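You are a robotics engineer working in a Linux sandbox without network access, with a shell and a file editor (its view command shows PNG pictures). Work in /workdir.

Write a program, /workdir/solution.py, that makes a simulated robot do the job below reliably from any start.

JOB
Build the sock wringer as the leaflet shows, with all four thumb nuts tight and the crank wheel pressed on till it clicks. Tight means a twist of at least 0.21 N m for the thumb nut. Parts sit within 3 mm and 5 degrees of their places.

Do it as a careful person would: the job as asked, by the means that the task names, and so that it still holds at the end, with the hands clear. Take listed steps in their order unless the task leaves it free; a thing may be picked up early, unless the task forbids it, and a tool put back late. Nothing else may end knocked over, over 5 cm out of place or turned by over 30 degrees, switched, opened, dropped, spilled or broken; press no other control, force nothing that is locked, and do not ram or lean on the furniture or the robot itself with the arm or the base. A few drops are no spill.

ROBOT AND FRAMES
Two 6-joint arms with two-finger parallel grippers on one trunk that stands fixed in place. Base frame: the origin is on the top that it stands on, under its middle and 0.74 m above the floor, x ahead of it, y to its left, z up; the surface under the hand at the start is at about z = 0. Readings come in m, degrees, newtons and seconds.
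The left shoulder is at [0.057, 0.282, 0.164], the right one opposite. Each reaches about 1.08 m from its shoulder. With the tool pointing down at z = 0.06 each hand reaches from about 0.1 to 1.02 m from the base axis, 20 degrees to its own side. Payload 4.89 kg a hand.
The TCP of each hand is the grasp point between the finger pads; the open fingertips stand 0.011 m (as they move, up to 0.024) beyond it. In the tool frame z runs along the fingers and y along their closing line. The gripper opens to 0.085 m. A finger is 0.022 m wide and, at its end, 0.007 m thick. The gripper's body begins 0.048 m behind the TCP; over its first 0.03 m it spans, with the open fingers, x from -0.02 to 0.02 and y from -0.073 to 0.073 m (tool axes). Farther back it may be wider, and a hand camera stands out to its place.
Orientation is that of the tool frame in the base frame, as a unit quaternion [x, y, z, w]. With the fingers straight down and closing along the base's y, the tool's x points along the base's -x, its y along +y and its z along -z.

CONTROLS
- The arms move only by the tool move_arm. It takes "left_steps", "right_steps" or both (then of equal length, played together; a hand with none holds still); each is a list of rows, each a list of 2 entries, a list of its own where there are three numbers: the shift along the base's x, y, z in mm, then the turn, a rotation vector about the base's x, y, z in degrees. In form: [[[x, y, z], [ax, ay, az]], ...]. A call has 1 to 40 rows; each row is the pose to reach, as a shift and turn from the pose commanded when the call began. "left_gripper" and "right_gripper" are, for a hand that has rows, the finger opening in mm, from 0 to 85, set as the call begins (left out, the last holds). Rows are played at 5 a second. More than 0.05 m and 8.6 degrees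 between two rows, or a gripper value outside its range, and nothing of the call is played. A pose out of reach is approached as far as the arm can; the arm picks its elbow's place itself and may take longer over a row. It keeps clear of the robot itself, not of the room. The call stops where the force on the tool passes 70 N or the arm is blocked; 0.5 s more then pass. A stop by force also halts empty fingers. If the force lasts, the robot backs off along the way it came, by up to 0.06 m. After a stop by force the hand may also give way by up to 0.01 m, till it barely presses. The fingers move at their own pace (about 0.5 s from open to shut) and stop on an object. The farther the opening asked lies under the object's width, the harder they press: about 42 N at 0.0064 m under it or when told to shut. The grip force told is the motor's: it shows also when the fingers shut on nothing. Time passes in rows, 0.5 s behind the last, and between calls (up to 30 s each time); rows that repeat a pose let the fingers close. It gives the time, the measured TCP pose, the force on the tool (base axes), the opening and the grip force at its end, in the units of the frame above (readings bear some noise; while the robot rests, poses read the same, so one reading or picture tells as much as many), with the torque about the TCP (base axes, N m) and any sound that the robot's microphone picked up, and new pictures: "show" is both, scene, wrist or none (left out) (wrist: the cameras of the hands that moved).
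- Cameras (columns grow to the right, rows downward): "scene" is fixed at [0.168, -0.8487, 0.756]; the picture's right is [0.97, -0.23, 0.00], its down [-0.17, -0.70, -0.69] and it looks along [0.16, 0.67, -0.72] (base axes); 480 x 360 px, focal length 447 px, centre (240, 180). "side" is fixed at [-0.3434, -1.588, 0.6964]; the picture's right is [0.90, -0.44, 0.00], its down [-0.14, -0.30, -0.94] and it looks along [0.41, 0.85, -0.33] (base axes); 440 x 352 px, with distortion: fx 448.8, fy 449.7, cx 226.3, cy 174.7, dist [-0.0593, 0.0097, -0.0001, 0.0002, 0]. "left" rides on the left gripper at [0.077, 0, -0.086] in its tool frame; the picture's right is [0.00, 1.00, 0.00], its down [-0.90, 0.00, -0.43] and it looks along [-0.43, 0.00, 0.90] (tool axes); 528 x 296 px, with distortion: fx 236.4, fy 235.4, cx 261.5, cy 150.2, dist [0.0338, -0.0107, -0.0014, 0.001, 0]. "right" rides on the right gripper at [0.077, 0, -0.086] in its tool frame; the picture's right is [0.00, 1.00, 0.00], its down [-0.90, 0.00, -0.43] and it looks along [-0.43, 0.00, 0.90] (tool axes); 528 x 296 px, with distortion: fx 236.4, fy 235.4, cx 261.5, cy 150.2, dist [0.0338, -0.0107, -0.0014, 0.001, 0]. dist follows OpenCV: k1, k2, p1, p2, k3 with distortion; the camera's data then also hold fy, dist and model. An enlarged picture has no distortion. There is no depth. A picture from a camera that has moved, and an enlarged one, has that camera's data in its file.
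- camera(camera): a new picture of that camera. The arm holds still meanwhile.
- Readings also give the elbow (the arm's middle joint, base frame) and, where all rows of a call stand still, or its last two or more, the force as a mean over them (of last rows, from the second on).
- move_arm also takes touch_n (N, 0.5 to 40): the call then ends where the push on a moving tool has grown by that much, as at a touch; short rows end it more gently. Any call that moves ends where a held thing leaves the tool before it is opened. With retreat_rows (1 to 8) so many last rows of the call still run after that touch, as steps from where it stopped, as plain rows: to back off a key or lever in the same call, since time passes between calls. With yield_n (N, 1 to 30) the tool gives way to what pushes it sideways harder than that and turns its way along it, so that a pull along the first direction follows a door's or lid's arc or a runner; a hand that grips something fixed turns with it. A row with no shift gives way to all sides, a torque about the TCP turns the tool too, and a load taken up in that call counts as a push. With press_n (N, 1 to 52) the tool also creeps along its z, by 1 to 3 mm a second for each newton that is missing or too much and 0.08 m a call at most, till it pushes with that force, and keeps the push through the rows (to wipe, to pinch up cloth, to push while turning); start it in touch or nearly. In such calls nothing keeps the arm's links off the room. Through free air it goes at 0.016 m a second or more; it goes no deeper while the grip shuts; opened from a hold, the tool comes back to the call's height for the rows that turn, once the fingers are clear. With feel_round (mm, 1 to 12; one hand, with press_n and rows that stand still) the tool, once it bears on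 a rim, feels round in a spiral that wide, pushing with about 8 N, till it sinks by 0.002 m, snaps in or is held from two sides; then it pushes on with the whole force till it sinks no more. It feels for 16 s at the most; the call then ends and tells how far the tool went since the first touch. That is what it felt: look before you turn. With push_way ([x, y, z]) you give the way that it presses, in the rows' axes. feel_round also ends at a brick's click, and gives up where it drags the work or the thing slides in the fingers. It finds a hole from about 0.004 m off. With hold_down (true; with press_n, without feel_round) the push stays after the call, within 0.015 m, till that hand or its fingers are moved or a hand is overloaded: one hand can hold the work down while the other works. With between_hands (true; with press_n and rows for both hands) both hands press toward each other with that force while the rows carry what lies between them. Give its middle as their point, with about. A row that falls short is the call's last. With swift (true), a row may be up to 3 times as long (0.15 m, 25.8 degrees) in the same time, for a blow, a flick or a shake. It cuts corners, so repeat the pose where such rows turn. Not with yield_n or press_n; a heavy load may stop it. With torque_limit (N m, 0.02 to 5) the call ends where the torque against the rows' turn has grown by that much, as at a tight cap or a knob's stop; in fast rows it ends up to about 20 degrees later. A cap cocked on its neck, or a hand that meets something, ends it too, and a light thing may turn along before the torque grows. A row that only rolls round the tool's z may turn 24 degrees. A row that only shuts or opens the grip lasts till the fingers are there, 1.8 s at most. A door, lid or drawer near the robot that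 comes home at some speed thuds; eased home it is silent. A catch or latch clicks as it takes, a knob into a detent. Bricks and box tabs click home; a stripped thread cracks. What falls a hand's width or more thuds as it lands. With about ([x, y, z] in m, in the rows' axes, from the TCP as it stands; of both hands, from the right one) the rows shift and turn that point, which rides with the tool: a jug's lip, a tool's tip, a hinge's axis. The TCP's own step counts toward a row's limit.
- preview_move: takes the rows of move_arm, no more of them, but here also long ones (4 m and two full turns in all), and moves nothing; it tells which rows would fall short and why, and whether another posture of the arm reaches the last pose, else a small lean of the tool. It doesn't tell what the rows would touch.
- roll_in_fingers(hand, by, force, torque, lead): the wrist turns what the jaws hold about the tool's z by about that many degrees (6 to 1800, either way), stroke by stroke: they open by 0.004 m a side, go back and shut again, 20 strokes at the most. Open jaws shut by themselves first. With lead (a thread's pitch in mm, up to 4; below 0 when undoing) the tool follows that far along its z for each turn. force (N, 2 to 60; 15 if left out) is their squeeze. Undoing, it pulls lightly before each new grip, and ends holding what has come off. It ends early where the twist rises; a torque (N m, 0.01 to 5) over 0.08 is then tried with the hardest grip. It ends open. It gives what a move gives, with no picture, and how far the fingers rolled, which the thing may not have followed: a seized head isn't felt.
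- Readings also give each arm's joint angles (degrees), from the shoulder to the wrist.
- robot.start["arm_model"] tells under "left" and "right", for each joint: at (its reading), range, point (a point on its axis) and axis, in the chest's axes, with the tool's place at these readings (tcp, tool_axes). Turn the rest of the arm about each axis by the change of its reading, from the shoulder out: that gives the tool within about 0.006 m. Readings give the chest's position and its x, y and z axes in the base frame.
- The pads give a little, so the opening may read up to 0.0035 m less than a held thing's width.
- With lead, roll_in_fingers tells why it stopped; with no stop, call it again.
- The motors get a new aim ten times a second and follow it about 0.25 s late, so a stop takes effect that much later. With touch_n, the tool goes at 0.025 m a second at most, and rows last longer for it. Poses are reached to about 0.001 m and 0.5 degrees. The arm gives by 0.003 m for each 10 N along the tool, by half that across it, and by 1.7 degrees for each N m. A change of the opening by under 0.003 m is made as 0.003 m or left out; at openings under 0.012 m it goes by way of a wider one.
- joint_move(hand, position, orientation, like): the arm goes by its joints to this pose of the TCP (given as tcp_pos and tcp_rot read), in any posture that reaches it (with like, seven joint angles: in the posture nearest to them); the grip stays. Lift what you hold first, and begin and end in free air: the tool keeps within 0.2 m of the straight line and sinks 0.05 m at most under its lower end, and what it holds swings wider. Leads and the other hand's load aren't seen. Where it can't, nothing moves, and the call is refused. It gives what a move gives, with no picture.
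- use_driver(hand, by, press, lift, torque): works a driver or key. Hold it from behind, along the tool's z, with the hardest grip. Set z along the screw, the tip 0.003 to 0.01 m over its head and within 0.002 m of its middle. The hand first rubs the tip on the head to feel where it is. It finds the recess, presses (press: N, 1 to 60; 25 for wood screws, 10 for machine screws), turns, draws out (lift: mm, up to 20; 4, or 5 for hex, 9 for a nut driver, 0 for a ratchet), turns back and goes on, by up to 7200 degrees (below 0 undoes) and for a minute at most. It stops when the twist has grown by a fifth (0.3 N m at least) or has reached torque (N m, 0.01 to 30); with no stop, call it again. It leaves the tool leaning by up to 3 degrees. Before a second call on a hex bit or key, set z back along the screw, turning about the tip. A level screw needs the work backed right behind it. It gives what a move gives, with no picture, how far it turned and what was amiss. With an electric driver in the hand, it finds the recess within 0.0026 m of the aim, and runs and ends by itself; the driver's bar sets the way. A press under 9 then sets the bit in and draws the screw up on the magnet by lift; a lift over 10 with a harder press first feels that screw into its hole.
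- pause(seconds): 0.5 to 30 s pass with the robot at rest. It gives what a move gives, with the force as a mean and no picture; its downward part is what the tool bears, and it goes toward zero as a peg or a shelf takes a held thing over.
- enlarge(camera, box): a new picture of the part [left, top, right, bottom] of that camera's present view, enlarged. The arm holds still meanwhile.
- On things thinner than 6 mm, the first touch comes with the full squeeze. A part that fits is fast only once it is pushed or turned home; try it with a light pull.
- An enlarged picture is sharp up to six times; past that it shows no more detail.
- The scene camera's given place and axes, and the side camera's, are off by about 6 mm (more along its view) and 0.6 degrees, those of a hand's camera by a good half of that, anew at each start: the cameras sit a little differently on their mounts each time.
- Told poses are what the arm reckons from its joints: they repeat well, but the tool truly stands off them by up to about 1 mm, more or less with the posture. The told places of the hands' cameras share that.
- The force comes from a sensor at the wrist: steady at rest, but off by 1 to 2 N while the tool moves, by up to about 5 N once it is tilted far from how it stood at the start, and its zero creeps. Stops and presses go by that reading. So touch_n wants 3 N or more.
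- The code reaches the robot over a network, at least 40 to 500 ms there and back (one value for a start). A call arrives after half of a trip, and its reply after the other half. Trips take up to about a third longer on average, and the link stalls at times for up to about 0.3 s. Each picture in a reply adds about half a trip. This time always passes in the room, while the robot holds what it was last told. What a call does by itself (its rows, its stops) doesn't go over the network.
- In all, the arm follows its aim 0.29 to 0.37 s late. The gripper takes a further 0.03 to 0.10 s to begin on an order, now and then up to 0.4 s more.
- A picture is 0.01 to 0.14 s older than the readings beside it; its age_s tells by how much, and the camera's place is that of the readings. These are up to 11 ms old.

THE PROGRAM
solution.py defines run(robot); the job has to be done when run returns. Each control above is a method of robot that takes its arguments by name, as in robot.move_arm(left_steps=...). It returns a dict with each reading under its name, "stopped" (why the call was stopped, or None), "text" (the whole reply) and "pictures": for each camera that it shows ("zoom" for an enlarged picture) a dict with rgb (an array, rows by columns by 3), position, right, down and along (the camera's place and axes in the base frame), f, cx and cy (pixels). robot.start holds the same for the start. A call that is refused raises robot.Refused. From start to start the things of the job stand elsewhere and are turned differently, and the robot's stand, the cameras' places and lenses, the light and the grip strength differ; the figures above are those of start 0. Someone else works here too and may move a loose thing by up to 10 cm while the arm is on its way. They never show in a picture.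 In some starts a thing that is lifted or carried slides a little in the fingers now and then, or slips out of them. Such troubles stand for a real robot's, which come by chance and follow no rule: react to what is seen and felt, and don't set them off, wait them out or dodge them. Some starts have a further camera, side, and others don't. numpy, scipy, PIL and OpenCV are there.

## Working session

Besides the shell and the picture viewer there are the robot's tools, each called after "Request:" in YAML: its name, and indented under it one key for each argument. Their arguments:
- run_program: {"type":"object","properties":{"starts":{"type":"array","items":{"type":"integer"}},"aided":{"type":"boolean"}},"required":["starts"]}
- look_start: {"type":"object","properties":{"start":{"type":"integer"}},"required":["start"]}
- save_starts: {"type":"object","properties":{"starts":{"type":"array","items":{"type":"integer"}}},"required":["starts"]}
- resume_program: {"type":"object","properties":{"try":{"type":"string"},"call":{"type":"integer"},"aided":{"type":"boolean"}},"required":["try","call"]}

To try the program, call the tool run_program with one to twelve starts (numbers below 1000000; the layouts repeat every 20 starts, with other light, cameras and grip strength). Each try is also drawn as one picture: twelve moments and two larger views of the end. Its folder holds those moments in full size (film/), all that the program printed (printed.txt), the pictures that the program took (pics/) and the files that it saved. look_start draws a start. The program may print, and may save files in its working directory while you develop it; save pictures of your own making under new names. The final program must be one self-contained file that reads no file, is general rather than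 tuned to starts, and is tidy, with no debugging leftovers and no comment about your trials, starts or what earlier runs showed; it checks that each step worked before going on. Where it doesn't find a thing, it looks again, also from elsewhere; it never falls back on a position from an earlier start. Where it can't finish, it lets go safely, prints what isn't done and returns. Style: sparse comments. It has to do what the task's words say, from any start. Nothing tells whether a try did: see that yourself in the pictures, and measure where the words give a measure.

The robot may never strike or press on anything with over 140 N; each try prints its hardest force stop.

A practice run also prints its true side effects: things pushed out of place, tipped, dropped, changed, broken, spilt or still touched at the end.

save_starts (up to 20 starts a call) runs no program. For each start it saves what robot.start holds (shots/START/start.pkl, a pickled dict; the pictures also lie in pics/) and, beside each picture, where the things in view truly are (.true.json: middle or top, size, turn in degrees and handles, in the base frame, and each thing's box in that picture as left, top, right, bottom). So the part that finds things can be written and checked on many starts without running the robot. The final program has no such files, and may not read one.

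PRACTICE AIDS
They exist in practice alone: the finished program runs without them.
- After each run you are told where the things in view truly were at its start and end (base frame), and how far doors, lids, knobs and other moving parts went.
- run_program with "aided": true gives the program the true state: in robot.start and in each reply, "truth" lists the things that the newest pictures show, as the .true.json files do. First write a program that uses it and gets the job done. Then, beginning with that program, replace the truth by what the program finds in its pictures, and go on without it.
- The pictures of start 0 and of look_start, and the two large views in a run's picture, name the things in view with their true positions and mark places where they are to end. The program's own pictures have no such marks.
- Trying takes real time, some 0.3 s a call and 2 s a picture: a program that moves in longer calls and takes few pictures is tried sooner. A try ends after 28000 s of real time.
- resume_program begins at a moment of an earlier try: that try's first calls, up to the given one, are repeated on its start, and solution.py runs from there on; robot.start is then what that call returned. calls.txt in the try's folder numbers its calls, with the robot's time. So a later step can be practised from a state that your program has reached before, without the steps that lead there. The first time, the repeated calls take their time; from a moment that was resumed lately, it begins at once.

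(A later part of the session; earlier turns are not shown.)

```bash
cd /workdir; cat src/e_arm.py src/f_plan.py
```

```text
# ---------------------------------------------------------------- the arms and hands

UPPER_ARM, FOREARM, WRIST_LINK, WRIST_ASIDE, SHOULDER_ASIDE, TOOL_LENGTH = 0.425, 0.392, 0.1, 0.134, 0.138, 0.242
FLIP = np.diag([-1.0, 1.0, -1.0])


def fingertip(opening):
    """How far the fingertips stand beyond the TCP."""
    return (-32.85 + np.sqrt(57.15 ** 2 - (opening / MM / 2 - 5.2) ** 2)) * MM


@functools.cache
def hand_shape(opening_mm, bare=False):
    """The gripper in its tool frame; the bare one is only the fingers."""
    half, tip = opening_mm / 2, fingertip(opening_mm * MM) / MM
    spans = []
    for s in (-1, 1):
        spans += [(-11, 11, s * half, s * (half + 7), tip - 38, tip),
                  (-10, 10, s * half, s * (half + 13), tip - 40, tip - 4),
                  (-19, 19, s * half, s * (half + 18), tip - 60, tip - 35),
                  (-15, 15, s * (half + 10), s * max(half + 35, 50), tip - 72, tip - 41)]
    if not bare:
        spans += [(-20, 20, -63 - 0.3 * half, 63 + 0.3 * half, -101, -46), (-57, -30, -17, 17, -123, -79),
                  (62, 100, -16, 16, -118, -79), (36, 72, -7, 7, -129, -100)]
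    shape = Shape(1)
    for span in np.reshape(spans, (-1, 3, 2)):
        shape.box(span.mean(1), np.ptp(span, axis=1), edges=False, skin=False)
    if not bare:
        shape.drum(0, 0, -190, -99, 39, rims=(False, False), skin=False, sides=False)
    return shape.done(9 * MM)


class Kinematics:
    """One six-joint arm with its elbow up. Joint angles are in degrees, from the shoulder out."""

    def __init__(self, start, name):
        model = start["arm_model"][name]
        self.side = 1 if name == "left" else -1
        self.shoulder = np.array(start["chest position"]) + model["point"][0]
        self.limits = np.delete(np.array(model["range"], float), 2, axis=0) + (3, -3)

    def chain(self, q):
        """Forward and inward directions, elbow, forearm's end, wrist centre and tool pose."""
        swing = turn(EZ, -self.side * q[0])[:3, :3]
        ahead, inward = swing[:, 0], -self.side * swing[:, 1]
        a, b, pitch = np.radians([q[1], q[1] + q[2], q[1] + q[2] - q[3]])
        elbow = self.shoulder + UPPER_ARM * (np.sin(a) * ahead + np.cos(a) * EZ)
        end = elbow + FOREARM * (np.sin(b) * ahead + np.cos(b) * EZ)
        wrist = end + WRIST_LINK * (np.cos(pitch) * ahead - np.sin(pitch) * EZ) + WRIST_ASIDE * inward
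        R = (swing @ rotation(pitch * EY) @ rotation(self.side * np.radians(q[4] - 90) * EX)
             @ rotation(self.side * np.radians(q[5]) * EZ) @ FLIP)
        return inward, elbow, end, wrist, pose(R, wrist + TOOL_LENGTH * R[:, 2])

    def tool(self, q):
        return self.chain(q)[-1]

    def joints(self, T):
        """The joint angles for a tool pose, or None where it is out of reach."""
        wrist = T[:3, 3] - TOOL_LENGTH * T[:3, 2] - self.shoulder
        square = wrist[0] ** 2 + wrist[1] ** 2 - WRIST_ASIDE ** 2
        if square < 0.07 ** 2:
            return None
        swing = np.arctan2(wrist[1], wrist[0]) + self.side * np.arctan2(WRIST_ASIDE, np.sqrt(square))
        R = rotation(-swing * EZ) @ T[:3, :3] @ FLIP
        pitch, lean, roll = np.arctan2(R[0, 2], R[2, 2]), -np.arcsin(np.clip(R[1, 2], -1, 1)), np.arctan2(R[1, 0], R[1, 1])
        ahead, up = np.sqrt(square) - WRIST_LINK * np.cos(pitch), wrist[2] + WRIST_LINK * np.sin(pitch)
        cosine = (ahead ** 2 + up ** 2 - UPPER_ARM ** 2 - FOREARM ** 2) / (2 * UPPER_ARM * FOREARM)
        if abs(cosine) > 0.97 or abs(lean) > np.radians(68):
            return None
        bend = np.arccos(cosine)
        rise = np.arctan2(ahead, up) - np.arctan2(FOREARM * np.sin(bend), UPPER_ARM + FOREARM * cosine)
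        q = np.degrees([-self.side * swing, rise, bend, rise + bend - pitch, np.pi / 2 + self.side * lean, self.side * roll])
        return q if ((q > self.limits[:, 0]) & (q < self.limits[:, 1])).all() else None

    def links(self, q):
        """The arm as capsules (two ends and a radius), from the pedestal to the hand camera."""
        inward, elbow, end, wrist, T = self.chain(q)
        shoulder, aside = self.shoulder, SHOULDER_ASIDE * inward
        on_tool = apply(T, [(0, 0, -0.12), (0, -0.05, -0.07), (0, 0.05, -0.07), (0, 0, -0.03), (0, 0, 0),
                            (-0.035, 0, -0.1), (0.085, 0, -0.1)])
        capsules = [(shoulder * (1, 1, 0), shoulder, 0.075), (shoulder, shoulder + 1.15 * aside, 0.062),
                    (shoulder + aside, elbow + aside, 0.052), (elbow, elbow + 1.1 * aside, 0.058),
                    (elbow, end, 0.042), (end - 0.02 * inward, end + WRIST_ASIDE * inward, 0.042),
                    (end + WRIST_ASIDE * inward, wrist, 0.042), (wrist - 0.02 * T[:3, 2], on_tool[0], 0.042),
                    (on_tool[1], on_tool[2], 0.036), (on_tool[3], on_tool[4], 0.035), (on_tool[5], on_tool[6], 0.028)]
        return np.array([[*a, *b, r] for a, b, r in capsules])


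def gaps(first, second):
    """The gaps between all capsules of one set and all of another."""
    a, u = first[:, None, :3], first[:, None, 3:6] - first[:, None, :3]
    b, v = second[None, :, :3], second[None, :, 3:6] - second[None, :, :3]
    uu, vv, uv = (u * u).sum(-1), (v * v).sum(-1), (u * v).sum(-1)
    ud, vd = (u * (b - a)).sum(-1), (v * (b - a)).sum(-1)
    s = np.clip((ud * vv - vd * uv) / np.maximum(uu * vv - uv ** 2, 1e-12), 0, 1)
    t = np.clip((s * uv - vd) / vv, 0, 1)
    s = np.clip((t * uv + ud) / uu, 0, 1)
    return np.linalg.norm(a + s[..., None] * u - b - t[..., None] * v, axis=-1) - first[:, 6:] - second[:, 6]


POST = np.array([[-0.07, 0, 0.09, 0.06, 0, 0.09, 0.04], [0, 0, 0, 0, 0, 0.07, 0.055], [0, 0, 0.12, -0.17, 0, 0.8, 0.03]])
PARKS = [np.array([swing, -10, 95, 85, 90, 0.0]) for swing in (-40, -5, -75, -110)]


def body_gap(links):
    """The room between an arm and the trunk or its own shoulder; below zero the robot may refuse the pose."""
    return min(gaps(links[2:], POST).min() - 0.022, gaps(links[:3], links[5:]).min() - 0.032)


def clear_of_arm(links, other):
    return gaps(links[2:], other).min() > 0.04 and gaps(links[1:2], other[2:]).min() > 0.04


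class Blocked(Failure):
    """A move fell short or met something."""


class Arm(Kinematics):
    """Moves one arm and takes its pictures. Both arms share the newest readings."""

    def __init__(self, robot, name, readings):
        super().__init__(robot.start, name)
        self.robot, self.name, self.readings = robot, name, readings
        picture = robot.start["pictures"][name]
        self.camera = inv(self.pose) @ camera_pose(picture)
        self.lens = picture["f"], np.array([picture["cx"], picture["cy"]]), np.array(picture["rgb"].shape[1::-1])
        self.mount = np.eye(4)
        self.held, self.hold, self.other = None, None, None

    def read(self, what):
        return np.array(self.readings[f"{self.name}_{what}"])

    @property
    def pose(self):
        return pose(Rotation.from_quat(self.read("tcp_rot")).as_matrix(), self.read("tcp_pos"))

    @property
    def angles(self):
        return np.delete(self.read("joint angles"), 2)

    @property
    def opening(self):
        return float(np.clip(self.read("opening"), 0, 0.085))

    def call(self, control, **arguments):
        reply = getattr(self.robot, control)(**arguments)
        self.readings.update(reply)
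        return reply

    def rows(self, poses):
        now = self.pose
        return [[list((T[:3, 3] - now[:3, 3]) / MM), list(np.degrees(rotvec(T @ inv(now))))] for T in poses]

    def play(self, poses, opening=None, **options):
        """Plays the poses as rows. Tells whether a touch, or another stop that was asked for, ended them."""
        if opening is not None:
            options[f"{self.name}_gripper"] = float(np.clip(opening / MM, 0, 85))
        while poses:
            now = self.pose
            count = next((i for i, T in enumerate(poses) if i == 40 or twist(T, now) > 150), len(poses))
            reply = self.call("move_arm", **{f"{self.name}_steps": self.rows(poses[:count])}, **options)
            poses = poses[count:]
            options.pop(f"{self.name}_gripper", None)
            if "out of reach" in reply["text"]:
                raise Blocked("a pose was out of reach")
            if reply["stopped"]:
                if not options:
                    raise Blocked(reply["stopped"])
                return True
        return False

    def follow(self, path, opening=None, speed=1.0):
        """Follows a finely spaced path, easing in and out."""
        path = [self.pose, *path]
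        steps = [max(distance(A, B) / 0.045, twist(A, B) / 7.8, 1e-6) for A, B in zip(path, path[1:])]
        marks = np.r_[0, np.cumsum(steps)]
        count = int(np.ceil(marks[-1] / speed)) + 2
        paces = np.minimum(np.minimum(np.arange(1, count + 1), np.arange(count, 0, -1)) / 3, 1)
        places = np.interp(np.cumsum(paces) / paces.sum() * marks[-1], marks, np.arange(len(path)))
        poses = [blend(path[int(p)], path[min(int(p) + 1, len(path) - 1)], p % 1) for p in places]
        self.play(poses + poses[-1:], opening)

    def go(self, T, opening=None, speed=1.0):
        self.follow([T], opening, speed)

    def align(self, T):
        """Goes to a pose close by and takes out what error is left."""
        for _ in range(3):
            if distance(self.pose, T) < 0.3 * MM and twist(self.pose, T) < 0.2:
                break
            self.go(T)

    def probe(self, T, force, step=2 * MM, **options):
        """Goes straight to a pose in short rows. Tells whether it touched something on the way."""
        now = self.pose
        count = int(distance(now, T) / step) + 1
        return self.play([blend(now, T, (i + 1) / count) for i in range(count)], touch_n=force, **options)

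    def reaches(self, T):
        rows = self.rows([blend(self.pose, T, t) for t in (0.25, 0.5, 0.75, 1)])
        return "fall short" not in self.robot.preview_move(**{f"{self.name}_steps": rows})["text"]

    def grip(self, opening):
        self.play([self.pose] * 3, opening)

    def look(self, points, density):
        """A view of the points with about that many pixels to the millimetre."""
        f, centre, size = self.lens
        local = apply(inv(self.pose @ self.camera @ self.mount), points)
        pixels = centre + f * local[:, :2] / np.maximum(local[:, 2:], 0.02)
        low, high = np.clip(pixels.min(0) - 5, 0, size - 20), np.clip(pixels.max(0) + 5, 20, size)
        tile = size / np.clip(density / MM * np.median(local[:, 2]) / f, 1, 6)
        counts = np.maximum(np.ceil((high - low - 0.25 * tile) / (0.9 * tile)), 1)
        tile = size * np.clip(np.max((high - low) / (0.9 * counts + 0.1) / size), 1 / 6, 1)
        tiles = []
        for index in itertools.product(*[np.arange(n) - (n - 1) / 2 for n in counts]):
            corner = np.clip((low + high - tile) / 2 + 0.9 * tile * index, 0, size - tile)
            box = [int(round(v)) for v in (*corner, *(corner + tile))]
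            tiles.append(self.robot.enlarge(camera=self.name, box=box)["pictures"]["zoom"])
        covers = [(hand_shape(round(self.opening / MM), True), self.pose)]
        return View(tiles, self.mount, covers)

# ---------------------------------------------------------------- planning

@dataclass(eq=False)
class Thing:
    name: str
    pose: np.ndarray
    seat: np.ndarray = None
    refused: list = field(default_factory=list)

    @property
    def shape(self):
        return SHAPES[self.name]

    @property
    def loose(self):
        return self.seat is None and self.name not in FIXTURES

    def corners(self, margin=0.0):
        box = itertools.product(*zip(self.shape.low - margin, self.shape.high + margin))
        return apply(self.pose, list(box))


class Obstacles:
    """Gaps to the table and to the things on it."""

    def __init__(self, things):
        slabs = [t for t in things if t.name == "leaflet" or t.name in BOARDS]
        self.slabs = [(t.shape, inv(t.pose), 0.006 * (t.name == "leaflet")) for t in slabs]
        self.cloud = np.vstack([[(0, 0, -1)]] + [apply(t.pose, t.shape.cloud) for t in things if t not in slabs])
        self.tree = cKDTree(self.cloud)

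    def gap(self, shape, T, limit=0.02):
        cloud = apply(T, shape.cloud)
        gap = min(limit, cloud[:, 2].min())
        for slab, back, margin in self.slabs:
            if margin or gap + BOARD * MM > cloud[:, 2].min():
                gap = min(gap, slab.depth(apply(back, cloud)).min() - margin)
        near = self.cloud[self.cloud[:, 2] > cloud[:, 2].min() - limit]
        near = apply(inv(T), near)
        near = near[((near > shape.low - limit) & (near < shape.high + limit)).all(1)]
        return min(gap, shape.depth(near).min()) if len(near) else gap

    def clear_of(self, links):
        """Whether the arm, from the elbow to the wrist, keeps off everything."""
        links = links[3:7]
        t = np.linspace(0, 1, 7)[:, None, None]
        points = links[:, :3] * (1 - t) + links[:, 3:6] * t
        gap = np.minimum(self.tree.query(points, distance_upper_bound=0.1)[0], points[..., 2])
        for slab, back, _ in self.slabs:
            gap = np.minimum(gap, slab.depth(apply(back, points)))
        return (gap - links[:, 6]).min() > 0.015


@dataclass(eq=False)
class Grasp:
    """The tool's pose in the part's frame. Only a firm grasp is used to fit the part."""
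    pose: np.ndarray
    width: float
    cost: float
    firm: bool


def grasp_family(centre, closing, width, approach, tilts, depths, cost, firm=False):
    """Grasps whose fingertips reach past `centre` by one of the depths (mm), the first preferred."""
    for degrees, (rank, depth), flip in itertools.product(tilts, enumerate(depths), (1, -1)):
        z = turn(closing, degrees)[:3, :3] @ approach
        at = np.array(centre) * MM + z * (depth * MM - fingertip(width * MM))
        yield Grasp(frame(flip * closing, z, at), width * MM, cost + 0.25 * rank, firm)


@functools.cache
def grasps(name):
    around = range(0, 360, 15)
    radial = [turn(EZ, a)[:3, 1] for a in np.arange(0, 180, 7.5 if "roller" in name else 15)]
    if name == "block":
        families = [((0, 0, 18.5), EY, 18, -EZ, [0], (20, 13, 10), 0, True), ((0, 0, 0), EX, 80, -EZ, around, (6, 1), 1)]
        families += [((x, 0, 0), closing, width, -np.cross(EX, closing), around, (6, 1), 0.6 + abs(x) / 50)
                     for x in (0, -22, 22) for closing, width in ((EY, 18), (EZ, 37))]
    elif name == "plate":
        families = [((0, 0, 0), EY, 18, -EZ, (0, 180), (3, 1), 0, True), ((0, 0, 0), EX, 80, -EZ, (0, 180), (3, 1), 0.2, True),
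                    ((0, 0, 0), EX, 80, -EZ, around, (2, -2), 1), ((0, 0, 0), EZ, 10, EY, around, (5, 1), 1)]
        families += [((x, 0, 0), EY, 18, -EZ, around, (2.5, -1), 1) for x in (-25, 25)]
    elif name == "spring":
        families = [((0, 0, 0), closing, 18, -EZ, around, (5, 1), 0, True) for closing in radial]
        families += [((0, 0, 0), EZ, 16, EX, around, (5,), 1)]
    elif name == "nut":
        families = [((0, 0, 2.5), closing, 27.6, -EZ, around, (6, 2.5), 0, True) for closing in radial]
    elif name == "crank":
        families = [((0, 0, 0), closing, 54, -EZ, around, (8, 4), 0, True) for closing in radial]
    elif name == "tray":
        families = [((x, 0, 0), EY, 56, -EZ, (0, -15, 15), (3, 1, -0.5), abs(x) / 40, True) for x in (0, -20, 20, -40, 40)]
    elif name == "bridge":
        families = [((x, 0, 17), EY, 16, -EZ, (0, -15, 15), (10, 7), abs(x) / 30, True) for x in (0, -20, 20)]
    else:
        families = [((0, 0, z), closing, 36, np.cross(closing, EZ), (0, 180, 12, -12, 168, 192), (9, 5), abs(z) / 30, True)
                    for z in (0, -20, 20, -40, 40) for closing in radial]
    return [grasp for family in families for grasp in grasp_family(*family)]


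def levelled(name, T):
    """The same pose, with a round part turned about its axis till its y is level."""
    if not KINDS[name].round:
        return T
    axis = T[:3, 2]
    return frame(np.cross(EZ, axis) if abs(axis[2]) < 0.998 else EY, axis, T[:3, 3])


@functools.cache
def likenesses(name):
    """The turns that leave a part looking the same."""
    step = 7.5 if "roller" in name else 15 if KINDS[name].round else 360 if name == "crank" else 180
    spins = [turn(EZ, a) for a in np.arange(0, 360, step)]
    flips = (0, 180) if name in ("plate", "spring", "lower roller") else (0,)
    return [spin @ turn(EX, flip) for spin in spins for flip in flips]


@dataclass
class Target:
    """Where a part is put: it comes in along `way`, from `rise` metres before."""
    pose: np.ndarray
    way: np.ndarray
    rise: float
    final: bool = False
    cost: float = 0.0
    lean: float = 50.0
    upright: bool = False


@dataclass
class Move:
    arm: Arm
    grasp: Grasp
    opening: float
    target: Target
    drop: float
    release: float
    cost: float


HOVER = 0.1


def crowding(gap):
    return 0.3 * max(0.0, 4 - gap / MM) ** 1.5 if gap > 0.9 * MM else np.inf


def openings(width):
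    return [(min(85, round(width / MM) + extra), cost) for extra, cost in ((12, 0), (6, 0.5))][:1 + (width < 0.075)]


def remembered(method):
    """Keeps a planner's results; poses count as equal when they are within rounding."""
    @functools.wraps(method)
    def lookup(self, *arguments):
        key = method.__name__, *[(a.round(5) + 0.0).tobytes() if isinstance(a, np.ndarray) else a for a in arguments]
        if key not in self.memory:
            self.memory[key] = method(self, *arguments)
        return self.memory[key]
    return lookup


class Planner:
    """Finds how one part gets to its targets, if need be by way of a free spot and a new grasp."""

    def __init__(self, arms, part, things, goals):
        self.arms, self.part, self.goals = arms, part, goals
        self.obstacles = Obstacles([t for t in things if t is not part])
        self.memory = {}

    @remembered
    def reach(self, arm, T):
        """The cost of an arm's posture at a tool pose."""
        q = arm.joints(T)
        if q is None or any(a is arm and distance(T, U) < 0.015 and twist(T, U) < 6 for a, U in self.part.refused):
            return np.inf
        links = arm.links(q)
        cramp = max(0.0, -body_gap(links))
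        if not (cramp < 0.028 and self.obstacles.clear_of(links)
                and any(clear_of_arm(links, arm.other.links(park)) for park in PARKS)):
            return np.inf
        strain = 0.02 * max(0, abs(q[5]) - 155) + 0.01 * max(0, q[2] - 140) + 0.01 * max(0, q[0] - 55)
        return strain + 0.001 * abs(q[5]) + 70 * cramp

    @remembered
    def sweep(self, T, opening, way, length):
        """The hand's least gap as it backs away from a pose against `way`."""
        gap = 1.0
        for back in np.linspace(0, length, int(length / 0.018) + 1 + (length > 0)):
            gap = min(gap, self.obstacles.gap(hand_shape(opening), moved(T, -back * way), 0.005))
            if gap < 0:
                break
        return gap

    @remembered
    def fits_part(self, grasp_pose, opening):
        return hand_shape(opening).depth(apply(inv(grasp_pose), self.part.shape.cloud)).min() > 1.2 * MM

    @remembered
    def picking(self, arm, T, grasp):
        """Cost and opening for taking the part at a tool pose."""
        cost = self.reach(arm, T)
        if cost < np.inf:
            cost += self.reach(arm, T @ shift(z=-HOVER)) + self.reach(arm, moved(T, 0.06 * EZ))
        best = np.inf, 0
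        if cost < np.inf:
            for opening, extra in openings(grasp.width):
                if extra + cost < best[0] and self.fits_part(grasp.pose, opening):
                    gap = self.sweep(T, opening, T[:3, 2], HOVER)
                    if gap > 0:
                        gap = min(gap, self.sweep(T, round(grasp.width / MM), -EZ, 0.03 * (tilt(T) > 5)))
                    best = min(best, (cost + extra + crowding(gap + MM * (gap > 0.9 * MM)), opening))
        return best[0], best[1] * MM

    def putting(self, arm, T, width, target):
        """Cost, height of letting go and opening for putting the part down at a tool pose."""
        best = np.inf, 0, 0
        for drop in (0, 0.004, 0.007, 0.01) if target.final and self.part.name == "plate" else (0,):
            U = moved(T, -drop * target.way)
            cost = 80 * drop + self.reach(arm, U)
            if cost < best[0]:
                cost += self.reach(arm, moved(T, -target.rise * target.way)) + self.reach(arm, U @ shift(z=-HOVER))
            if cost < best[0]:
                gap = self.sweep(U, round(width / MM), target.way, target.rise)
                for opening, extra in openings(width) if gap > 0 else ():
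                    least = min(gap, self.sweep(U, opening, U[:3, 2], 0.06))
                    best = min(best, (cost + 0.3 * extra + crowding(least + MM * (least > 0.9 * MM)), drop, opening))
        return best[0], best[1], best[2] * MM

    def transfer(self, start, targets, held=None):
        """The cheapest move from a pose to one of the targets; `held` is an arm and grasp in use."""
        options = [held[1]] if held else [g for g in grasps(self.part.name) if tilt(start @ g.pose) < 56]
        if not options or not targets:
            return None
        heights = np.array([t.pose[2, :3] for t in targets]) @ np.array([g.pose[:3, 2] for g in options]).T
        leans = np.degrees(np.arccos(np.clip(-heights, -1, 1)))
        first = np.array([0 if held else tilt(start @ g.pose) for g in options])
        bounds = ((leans / 45) ** 2 + 0.01 * leans + (first / 45) ** 2 + 0.01 * first
                  + [g.cost for g in options] + np.array([[t.cost] for t in targets]))
        bounds[leans > np.array([[t.lean] for t in targets])] = np.inf
        bounds[np.outer([t.final for t in targets], [not g.firm for g in options])] = np.inf
        best, least = None, np.inf
        for index in np.argsort(bounds, axis=None, kind="stable"):
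            i, j = np.unravel_index(index, bounds.shape)
            if bounds[i, j] >= 0.85 * least - 0.2:
                break
            target, grasp = targets[i], options[j]
            for arm in [held[0]] if held else self.arms:
                cost, opening = (0, 0) if held else self.picking(arm, start @ grasp.pose, grasp)
                cost += bounds[i, j] + 0.3 * (arm.side * start[1, 3] < -0.05)
                cost += 0.001 * twist(start, target.pose)
                if cost < least and target.upright:
                    cost += 0.3 * self.onward(levelled(self.part.name, target.pose))
                if cost < least:
                    extra, drop, release = self.putting(arm, target.pose @ grasp.pose, grasp.width, target)
                    if cost + extra < least:
                        best, least = Move(arm, grasp, opening, target, drop, release, cost + extra), cost + extra
        return best

    @remembered
    def onward(self, start):
        move = self.transfer(start, self.goals)
        return move.cost if move else np.inf


def route(arm, goal, obstacles, other, opening=None):
    """Tool poses of a clear way to the joint angles `goal`, the other arm's links standing as given."""
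    hand = hand_shape(round((arm.opening if opening is None else opening) / MM))

    def gap(T):
        return min(obstacles.gap(hand, T), obstacles.gap(arm.held.shape, T @ arm.hold) if arm.held else 1)

    def leg(a, b):
        path = []
        for t in np.linspace(0, 1, int(np.abs((b - a) / (3, 3, 3, 4, 4, 7)).max()) + 2)[1:]:
            q = a + t * (b - a)
            links, T = arm.links(q), arm.tool(q)
            near_start = np.abs(q - start).max() < 8
            if gap(T) < margin or not (near_start or body_gap(links) > cramp and clear_of_arm(links, other)
                                       and obstacles.clear_of(links)):
                return None
            path.append(T)
        return path

    def raised(q, height):
        T = arm.tool(q)
        up = arm.joints(placed(T, (*T[:2, 3], max(T[2, 3], height))))
        return q if up is None else up

    start = arm.joints(arm.pose)
    start = arm.angles if start is None else start
    if gap(arm.tool(goal)) < MM:
        return None
    margin = min(0.017, gap(arm.tool(start)) - 2 * MM, 0.8 * gap(arm.tool(goal)))
    cramp = min(0.0, body_gap(arm.links(start)), body_gap(arm.links(goal))) - MM
    ways = [[]] + [[raised(start, z), raised(goal, z)] for z in (0.19, 0.24, 0.3, 0.38)]
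    for z, swing in itertools.product((0, 0.25), (15, 40, -20)):
        over = np.array([swing, -5, 105, 100, 90, (start[5] + goal[5]) / 2])
        ways.append([raised(start, z), over, raised(goal, z)])
    for way in ways:
        stops, path = [start, *way, goal], []
        for a, b in zip(stops, stops[1:]):
            part = leg(a, b)
            if part is None:
                break
            path += part
        else:
            return path
    return None
```

```bash
cd /workdir; cat src/g_bench.py src/h_job.py
```

```text
# ---------------------------------------------------------------- the table and what lies on it

TABLE = np.array([(-0.1, -0.7), (0.62, 0.7)])
FAR_SIDE = np.array([(0.5, -0.3), (0.75, 0.3)])
STATIONS = [("right", 0.42, -0.4), ("right", 0.33, -0.1), ("left", 0.42, 0.22), ("left", 0.19, 0.17)]
FURTHER = [("right", 0.16, 0.0), ("right", 0.19, -0.25), ("left", 0.3, 0.5), ("right", 0.25, -0.55), ("left", 0.45, -0.05)]


def believed(fitted):
    return fitted.support > 0.3 and fitted.score > 0.62


def facing(arm, R, point, height):
    """The tool pose, turned by R, whose camera looks at a point from that height."""
    camera = R @ arm.camera
    along = camera[:3, 2]
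    return moved(R, point - along * (point[2] - height) / along[2] - camera[:3, 3])


class Bench:
    """What is known of the things on the table, and the looking that keeps it true."""

    def __init__(self, robot):
        readings = dict(robot.start)
        self.arms = {name: Arm(robot, name, readings) for name in ("right", "left")}
        self.arms["right"].other, self.arms["left"].other = self.arms["left"], self.arms["right"]
        self.things = []

    def named(self, name):
        return [t for t in self.things if t.name == name]

    @property
    def base(self):
        return self.named("base")[0]

    def others(self, *without):
        return [(t.shape, t.pose) for t in self.things if t not in without]

    def ground(self, x, y):
        boards = (t for t in self.things if t.name in BOARDS)
        return BOARD * MM * any(t.shape.depth(apply(inv(t.pose), (x, y, t.pose[2, 3]))) < 0 for t in boards)

    def missing(self):
        return [name for name, kind in KINDS.items() if len(self.named(name)) < kind.count]

    def travel(self, arm, T, opening=None, then=()):
        """Takes a hand to a pose, with the other arm clear of that and of the poses that come then."""
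        goal, other = arm.joints(T), arm.other
        if goal is None:
            raise Blocked("a pose is out of reach")
        obstacles = Obstacles([t for t in self.things if t is not arm.held])
        needed = [arm.links(q) for q in map(arm.joints, [T, *then]) if q is not None]
        for park in [None, *PARKS]:
            standing = other.links(other.angles if park is None else park)
            path = all(clear_of_arm(links, standing) for links in needed) and route(arm, goal, obstacles, standing, opening)
            aside = path and park is not None and route(other, park, obstacles, arm.links(arm.angles))
            if aside:
                other.follow(aside)
            if aside or path and park is None:
                arm.follow(path, opening, 0.7 if arm.held else 1.0)
                if arm.held:
                    arm.held.pose = arm.pose @ arm.hold
                return
        raise Blocked("no clear way was found")

    def park(self, arm):
        if not any(np.abs(arm.angles - park).max() < 3 for park in PARKS):
            self.travel(arm, arm.tool(PARKS[0]))

    def overview(self, name, x, y, z=0.45, density=1.55):
        """A wide view from high over a spot."""
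        arm, R = self.arms[name], turn(EY, 12) @ DOWN
        self.park(arm.other)
        self.travel(arm, moved(R, (x, y, z) - apply(R, arm.camera[:3, 3])), 0.085)
        return arm.look([(x + a * z, y + b * z, 0) for a in (-0.33, 0.45 if density > 1 else 1) for b in (-0.93, 0.93)], density)

    def find(self, names, views, region=TABLE):
        """Adds the things of these kinds that the views show and that are not yet known."""
        for name in names:
            count = KINDS[name].count - len(self.named(name))
            ground = (lambda x, y: 0.0) if name in FIXTURES else self.ground
            for found in detect(name, views, region, ground, self.others(), count) if count else ():
                if believed(found):
                    self.things.append(Thing(name, self.settled(name, found, views, self.others())))

    def settled(self, name, fitted, views, others):
        """A fitted pose, laid flat on the ground if the views bear that out as well."""
        shape, T = SHAPES[name], fitted.pose
        views = showing(views, T, shape)
        if KINDS[name].round and abs(T[2, 2]) < 0.7:
            up = unit(EZ - T[2, 2] * T[:3, 2])
        else:
            k = np.argmax(np.abs(T[2, :3]))
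            up = T[:3, k] * np.sign(T[2, k])
        if views and angle(up, EZ) < 15 and name not in FIXTURES:
            sight = sum(unit(v.eye - T[:3, 3]) for v in views)
            flat = resting(shape, aligning(up, EZ) @ T, *T[:2, 3], self.ground(*T[:2, 3]))
            sunk = flat[2, 3] - T[2, 3]
            flat = fit(shape, moved(flat, sight * (1, 1, 0) * sunk / sight[2]), views, others, (2, 1.2, 0.7, 0.5), FLAT)
            if flat.support > 0.85 * fitted.support or angle(up, EZ) < 2.5 and abs(sunk) < 2 * MM:
                T = flat.pose
        return levelled(name, T)

    def calibrate(self, arm, views):
        """Learns how the arm's camera sits from views all round the base."""
        self.park(arm.other)
        close, middle = [], self.base.pose[:3, 3] + (0, 0, 0.04)
        for yaw, height in ((0, 0.3), (80, 0.35), (155, 0.29), (-80, 0.29), (-150, 0.35), (40, 0.29), (-40, 0.35)):
            if len(close) < 4:
                with suppress(Blocked):
                    self.travel(arm, facing(arm, turn(EZ, yaw) @ DOWN, middle, height), 0.085)
                    close.append(arm.look(self.base.corners(0.01), 1.9))
        mount, fitted = calibrate(self.base.pose, close + views, self.others(self.base))
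        if min(judge(self.base.shape, fitted.pose, [view]).support for view in close) < 0.25:
            return False
        arm.mount, self.base.pose = mount, fitted.pose
        return True

    def survey(self):
        for arm in self.arms.values():
            arm.go(placed(arm.pose, (*arm.pose[:2, 3], max(0.38, arm.pose[2, 3]))))
        waiting = list(self.arms.values())
        for _ in range(4):
            self.things = []
            ahead = self.overview("right", 0.5, -0.05, 0.55, 0.5)
            views = [self.overview(*station) for station in STATIONS]
            self.find(["leaflet"], [ahead], FAR_SIDE)
            self.find(["base"], views)
            if self.named("base") and self.named("leaflet"):
                waiting = [arm for arm in waiting[::-1] if not self.calibrate(
                    arm, [view for view, station in zip(views, STATIONS) if station[0] == arm.name])]
            if not waiting:
                self.find(self.missing(), views)
                self.search(self.missing(), FURTHER)
                return
        raise Failure("the base and the leaflet were not found")

    def search(self, names, stations):
        """Looks from one station after another till no thing of these kinds is missing."""
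        for station in stations:
            if set(names) & set(self.missing()):
                with suppress(Blocked):
                    self.update([self.overview(*station)])

    def update(self, views, region=TABLE):
        """Forgets the loose things that the views show to be gone, and finds them anew."""
        for thing in [t for t in self.things if t.loose and not any(t is arm.held for arm in self.arms.values())]:
            kind, others = KINDS[thing.name], self.others(thing)
            clear = [v for v in views if self.in_sight(thing, v)]
            if clear and not believed(rate(kind, judge(kind.shape, thing.pose, clear, others), clear, others)):
                if not believed(refine(kind, thing.pose, clear, others)):
                    self.things.remove(thing)
        self.find([name for name in self.missing() if name not in FIXTURES], views, region)

    def in_sight(self, thing, view):
        faces = view.faces(thing.shape, thing.pose)
        seen = view.inside(view.project(faces)) & view.unhidden(faces, self.others(thing))
        return len(faces) > 0 and seen.mean() > 0.8 and angle(view.eye - thing.pose[:3, 3], EZ) < 50

    def inspect(self, part, views):
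        """Fits a loose part to close views. Tells whether it is still there."""
        kind, others = KINDS[part.name], self.others(part)
        fitted = refine(kind, part.pose, views, others)
        if fitted.support < 0.6:
            fitted = refine(kind, part.pose, views, others, thorough=True)
        newest = rate(kind, judge(kind.shape, fitted.pose, views[-1:], others), views[-1:], others)
        if believed(newest):
            part.pose = self.settled(part.name, fitted, views, others)
        return believed(newest)

    def move_base(self, T):
        self.base.pose = T
        for thing in self.things:
            if thing.seat is not None:
                thing.pose = T @ thing.seat

    def sight_base(self, arm):
        """Fits the base anew from where the hand stands."""
        base = self.base
        view = arm.look(base.corners(0.005), 2.4)
        fitted = fit(base.shape, base.pose, [view], self.others(base), prior=FLAT)
        if fitted.support < 0.3:
            raise Failure("the base is not where it was")
        self.move_base(fitted.pose)

    def spots(self, part):
        """Free, flat places to put a part down on, the best first."""
        grid = np.array([(x, y, 0.004) for x in np.arange(0.16, 0.47, 0.02) for y in np.arange(-0.4, 0.5, 0.02)])
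        room = np.full(len(grid), 0.13)
        for thing in self.things:
            if thing.name in BOARDS:
                own = np.abs(apply(inv(thing.pose), grid)[:, :2]) - thing.shape.high[:2]
                edge = np.abs(own.max(1)) if thing.name == "parts board" else own.max(1)
                room[edge < part.shape.reach + 0.006] = 0
            elif thing is not part:
                low = apply(thing.pose, thing.shape.cloud[::3])
                room = np.minimum(room, cKDTree(low[:, :2]).query(grid[:, :2])[0] - 0.04 * (thing.name == "leaflet"))
        merit = room - 0.06 * np.linalg.norm(grid[:, :2] - (0.3, part.pose[1, 3] / 2), axis=1)
        spots = []
        for i in np.argsort(-merit):
            if room[i] > part.shape.reach + 0.01 and all(np.linalg.norm(grid[i] - s) > 0.12 for s in spots):
                spots.append(grid[i])
        return spots[:3]

# ---------------------------------------------------------------- the job

def seats(places, z, R=np.eye(4)):
    return [placed(R, np.array([x, y, z]) * MM) for x, y in places]


ENDS = [(-STUD_X, 0), (STUD_X, 0)]
STUDS = [(-STUD_X, -STUD_Y), (STUD_X, STUD_Y), (-STUD_X, STUD_Y), (STUD_X, -STUD_Y)]
ACROSS, ALONG = turn(EZ, 90), turn(EY, 90)
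STEPS = [("drip tray", "tray", seats([(0, 0)], 20)),
         ("lower blocks", "block", seats(ENDS, 33.5, ACROSS)),
         ("lower roller", "lower roller", seats([(0, 0)], 45, ALONG)),
         ("upper blocks", "block", seats(ENDS, 70.5, ACROSS)),
         ("drive roller", "drive roller", seats([(0, 0)], 82, ALONG)),
         ("keeper plates", "plate", seats(ENDS, 94, ACROSS)),
         ("springs", "spring", seats(STUDS, 107)),
         ("bridge", "bridge", seats([(0, 0)], 120)),
         ("thumb nuts", "nut", seats(STUDS, 132.5))]
# How else than upright a part may be put down, with the effort of righting it from there.
STANCES = {"block": [(turn(EX, 90), 6.5), (turn(EX, -90), 6.5), (turn(EY, 90), 6), (turn(EY, -90), 6)]}


class Job(Bench):
    """Takes the parts one by one and fits them."""

    def vacant(self, places):
        taken = [t.seat for t in self.things if t.seat is not None]
        return [seat for seat in places if all(distance(seat, other) > 0.005 for other in taken)]

    def goals(self, name, places):
        goals = []
        for seat in self.vacant(places):
            T = self.base.pose @ seat
            rise = (STUD_TOP + 12) * MM - apply(T, SHAPES[name].cloud)[:, 2].min()
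            turns = likenesses(name)
            if name == "drive roller":
                turns = turns + [turn(EY, 180) @ same for same in turns]
            goals += [Target(T @ same, -EZ, rise, True, lean=15) for same in turns]
        return goals

    def stagings(self, part):
        targets = []
        stances = [] if "roller" in part.name else [(same, 0) for same in likenesses(part.name) if same[0, 0] > 0.99]
        for rank, (x, y, _) in enumerate(self.spots(part)):
            for (stance, effort), yaw in itertools.product(stances + STANCES.get(part.name, []), range(0, 360, 30)):
                T = resting(part.shape, turn(EZ, yaw) @ stance, x, y, self.ground(x, y))
                targets.append(Target(T, -EZ, 0.05, cost=2.5 + effort + 0.15 * rank, upright=not effort))
        return targets

    def choose(self, parts, places, held=None):
        """The part that is easiest to bring to one of the places, with its first move."""
        goals = self.goals(parts[0].name, places)
        planners = [Planner(self.arms.values(), part, self.things, goals) for part in parts]
        options = [(p.part, p.transfer(p.part.pose, goals, held)) for p in planners]
        if not any(move and move.cost < 3.5 for _, move in options):
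            options += [(p.part, p.transfer(p.part.pose, self.stagings(p.part), held)) for p in planners]
        return min((option for option in options if option[1]), key=lambda option: option[1].cost, default=(None, None))

    def approach(self, part, move, places):
        """Brings a hand over a part and makes sure of its pose. Gives the move that suits it then."""
        arm, views = move.arm, []
        self.park(arm.other)
        hover = part.pose @ move.grasp.pose @ shift(z=-HOVER)
        sides = [moved(hover, 0.03 * EZ) @ shift(y=side * 0.08) for side in (1, -1)]
        for T in sorted(sides, key=lambda T: distance(T, arm.pose)):
            if not views:
                with suppress(Blocked):
                    self.travel(arm, T, move.opening)
                    views.append(arm.look(part.corners(0.008), self.density(part)))
        for _ in range(3):
            grasp = part.pose @ move.grasp.pose
            self.travel(arm, grasp @ shift(z=-HOVER), move.opening, [grasp])
            views.append(arm.look(part.corners(0.008), self.density(part)))
            if not self.inspect(part, views):
                self.things.remove(part)
                return None
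            _, move = self.choose([part], places)
            if move is None or move.arm is not arm:
                return None
            hover = part.pose @ move.grasp.pose @ shift(z=-HOVER)
            if distance(hover, arm.pose) < 0.015 and twist(hover, arm.pose) < 10:
                break
        return move

    @staticmethod
    def density(part):
        return float(np.clip(0.16 / part.shape.reach, 2.4, 6))

    def take(self, part, move):
        arm, grasp = move.arm, part.pose @ move.grasp.pose
        self.travel(arm, grasp @ shift(z=-HOVER), move.opening, [grasp])
        if not arm.reaches(grasp):
            part.refused.append((arm, grasp))
            return False
        arm.go(grasp @ shift(z=-0.05))
        arm.align(grasp @ shift(z=-0.05))
        if arm.probe(grasp, 7, 4 * MM):
            arm.go(arm.pose @ shift(z=-0.08))
            raise Failure(f"the hand met something on its way to the {part.name}")
        arm.grip(move.grasp.width - (0.003 if part.name == "tray" else 0.008))
        if abs(arm.opening - move.grasp.width + MM) > 3.5 * MM:
            arm.grip(move.opening)
            arm.go(arm.pose @ shift(z=-HOVER))
            raise Failure(f"the {part.name} was not gripped")
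        arm.held, arm.hold = part, inv(arm.pose) @ part.pose
        arm.go(moved(arm.pose, 0.06 * EZ), speed=0.5)
        part.pose = arm.pose @ arm.hold
        return True

    def check_hold(self, arm, width):
        """Measures how the part sits in the fingers."""
        part = arm.held
        part.pose = arm.pose @ arm.hold
        if arm.opening > width - 4.5 * MM:
            view = arm.look(part.corners(0.005), 1.5 * self.density(part))
            snug = stiffness((1, 0.3, 1), (0.2, 0.5, 0.2), arm.pose)
            fitted = fit(part.shape, part.pose, [view], prior=snug)
            if fitted.support > 0.25:
                part.pose, arm.hold = fitted.pose, inv(arm.pose) @ fitted.pose
                return
        arm.held = None
        self.things.remove(part)
        raise Failure(f"the {part.name} slipped out")

    def put(self, move, places):
        """Carries the held part to its target and lets go of it there."""
        arm, part, width = move.arm, move.arm.held, move.grasp.width
        target = move.target
        for _ in range(4):
            T = target.pose @ inv(arm.hold)
            self.travel(arm, moved(T, -target.rise * target.way), then=[T])
            self.check_hold(arm, width)
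            if target.final:
                seat = inv(self.base.pose) @ target.pose
                self.sight_base(arm)
                target.pose = self.base.pose @ seat
            T = target.pose @ inv(arm.hold)
            arm.align(moved(T, -target.rise * target.way))
            if part.name == "nut" and target.final:
                return self.screw(arm, part, seat, T)
            end = moved(T, -move.drop * target.way)
            if not arm.probe(moved(end, -0.006 * target.way), 12, 4 * MM):
                arm.probe(moved(end, (0 if move.drop else 0.003) * target.way), 4, 1.5 * MM)
            if (end[:3, 3] - arm.pose[:3, 3]) @ target.way < 2.5 * MM:
                break
            arm.go(moved(T, -target.rise * target.way), speed=0.3)
        else:
            raise Failure(f"the {part.name} did not go down")
        arm.grip(move.release)
        arm.held, part.pose = None, levelled(part.name, target.pose)
        arm.go(arm.pose @ shift(z=-HOVER), speed=0.5)
        if target.final:
            part.seat = seat
            self.verify(arm, part)

    def verify(self, arm, part):
        view = arm.look(part.corners(0.008), self.density(part))
        fitted = fit(part.shape, part.pose, [view], self.others(part))
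        return fitted

    def screw(self, arm, part, seat, T):
        raise SystemExit

    def fit_parts(self, name, places):
        for _ in range(8 * len(places)):
            if not self.vacant(places):
                return
            if not any(t.loose for t in self.named(name)):
                self.search([name], STATIONS + FURTHER)
            parts = [t for t in self.named(name) if t.loose]
            if not parts:
                raise Failure(f"no {name} was found")
            part, move = self.choose(parts, places)
            if move is None:
                raise Failure(f"no way to take the {name} was found")
            move = self.approach(part, move, places)
            if move and self.take(part, move):
                self.put(move, places)
        raise Failure(f"the {name} could not be fitted")


def run(robot):
    job = Job(robot)
    job.survey()
    for title, name, places in STEPS:
        job.fit_parts(name, places)
```

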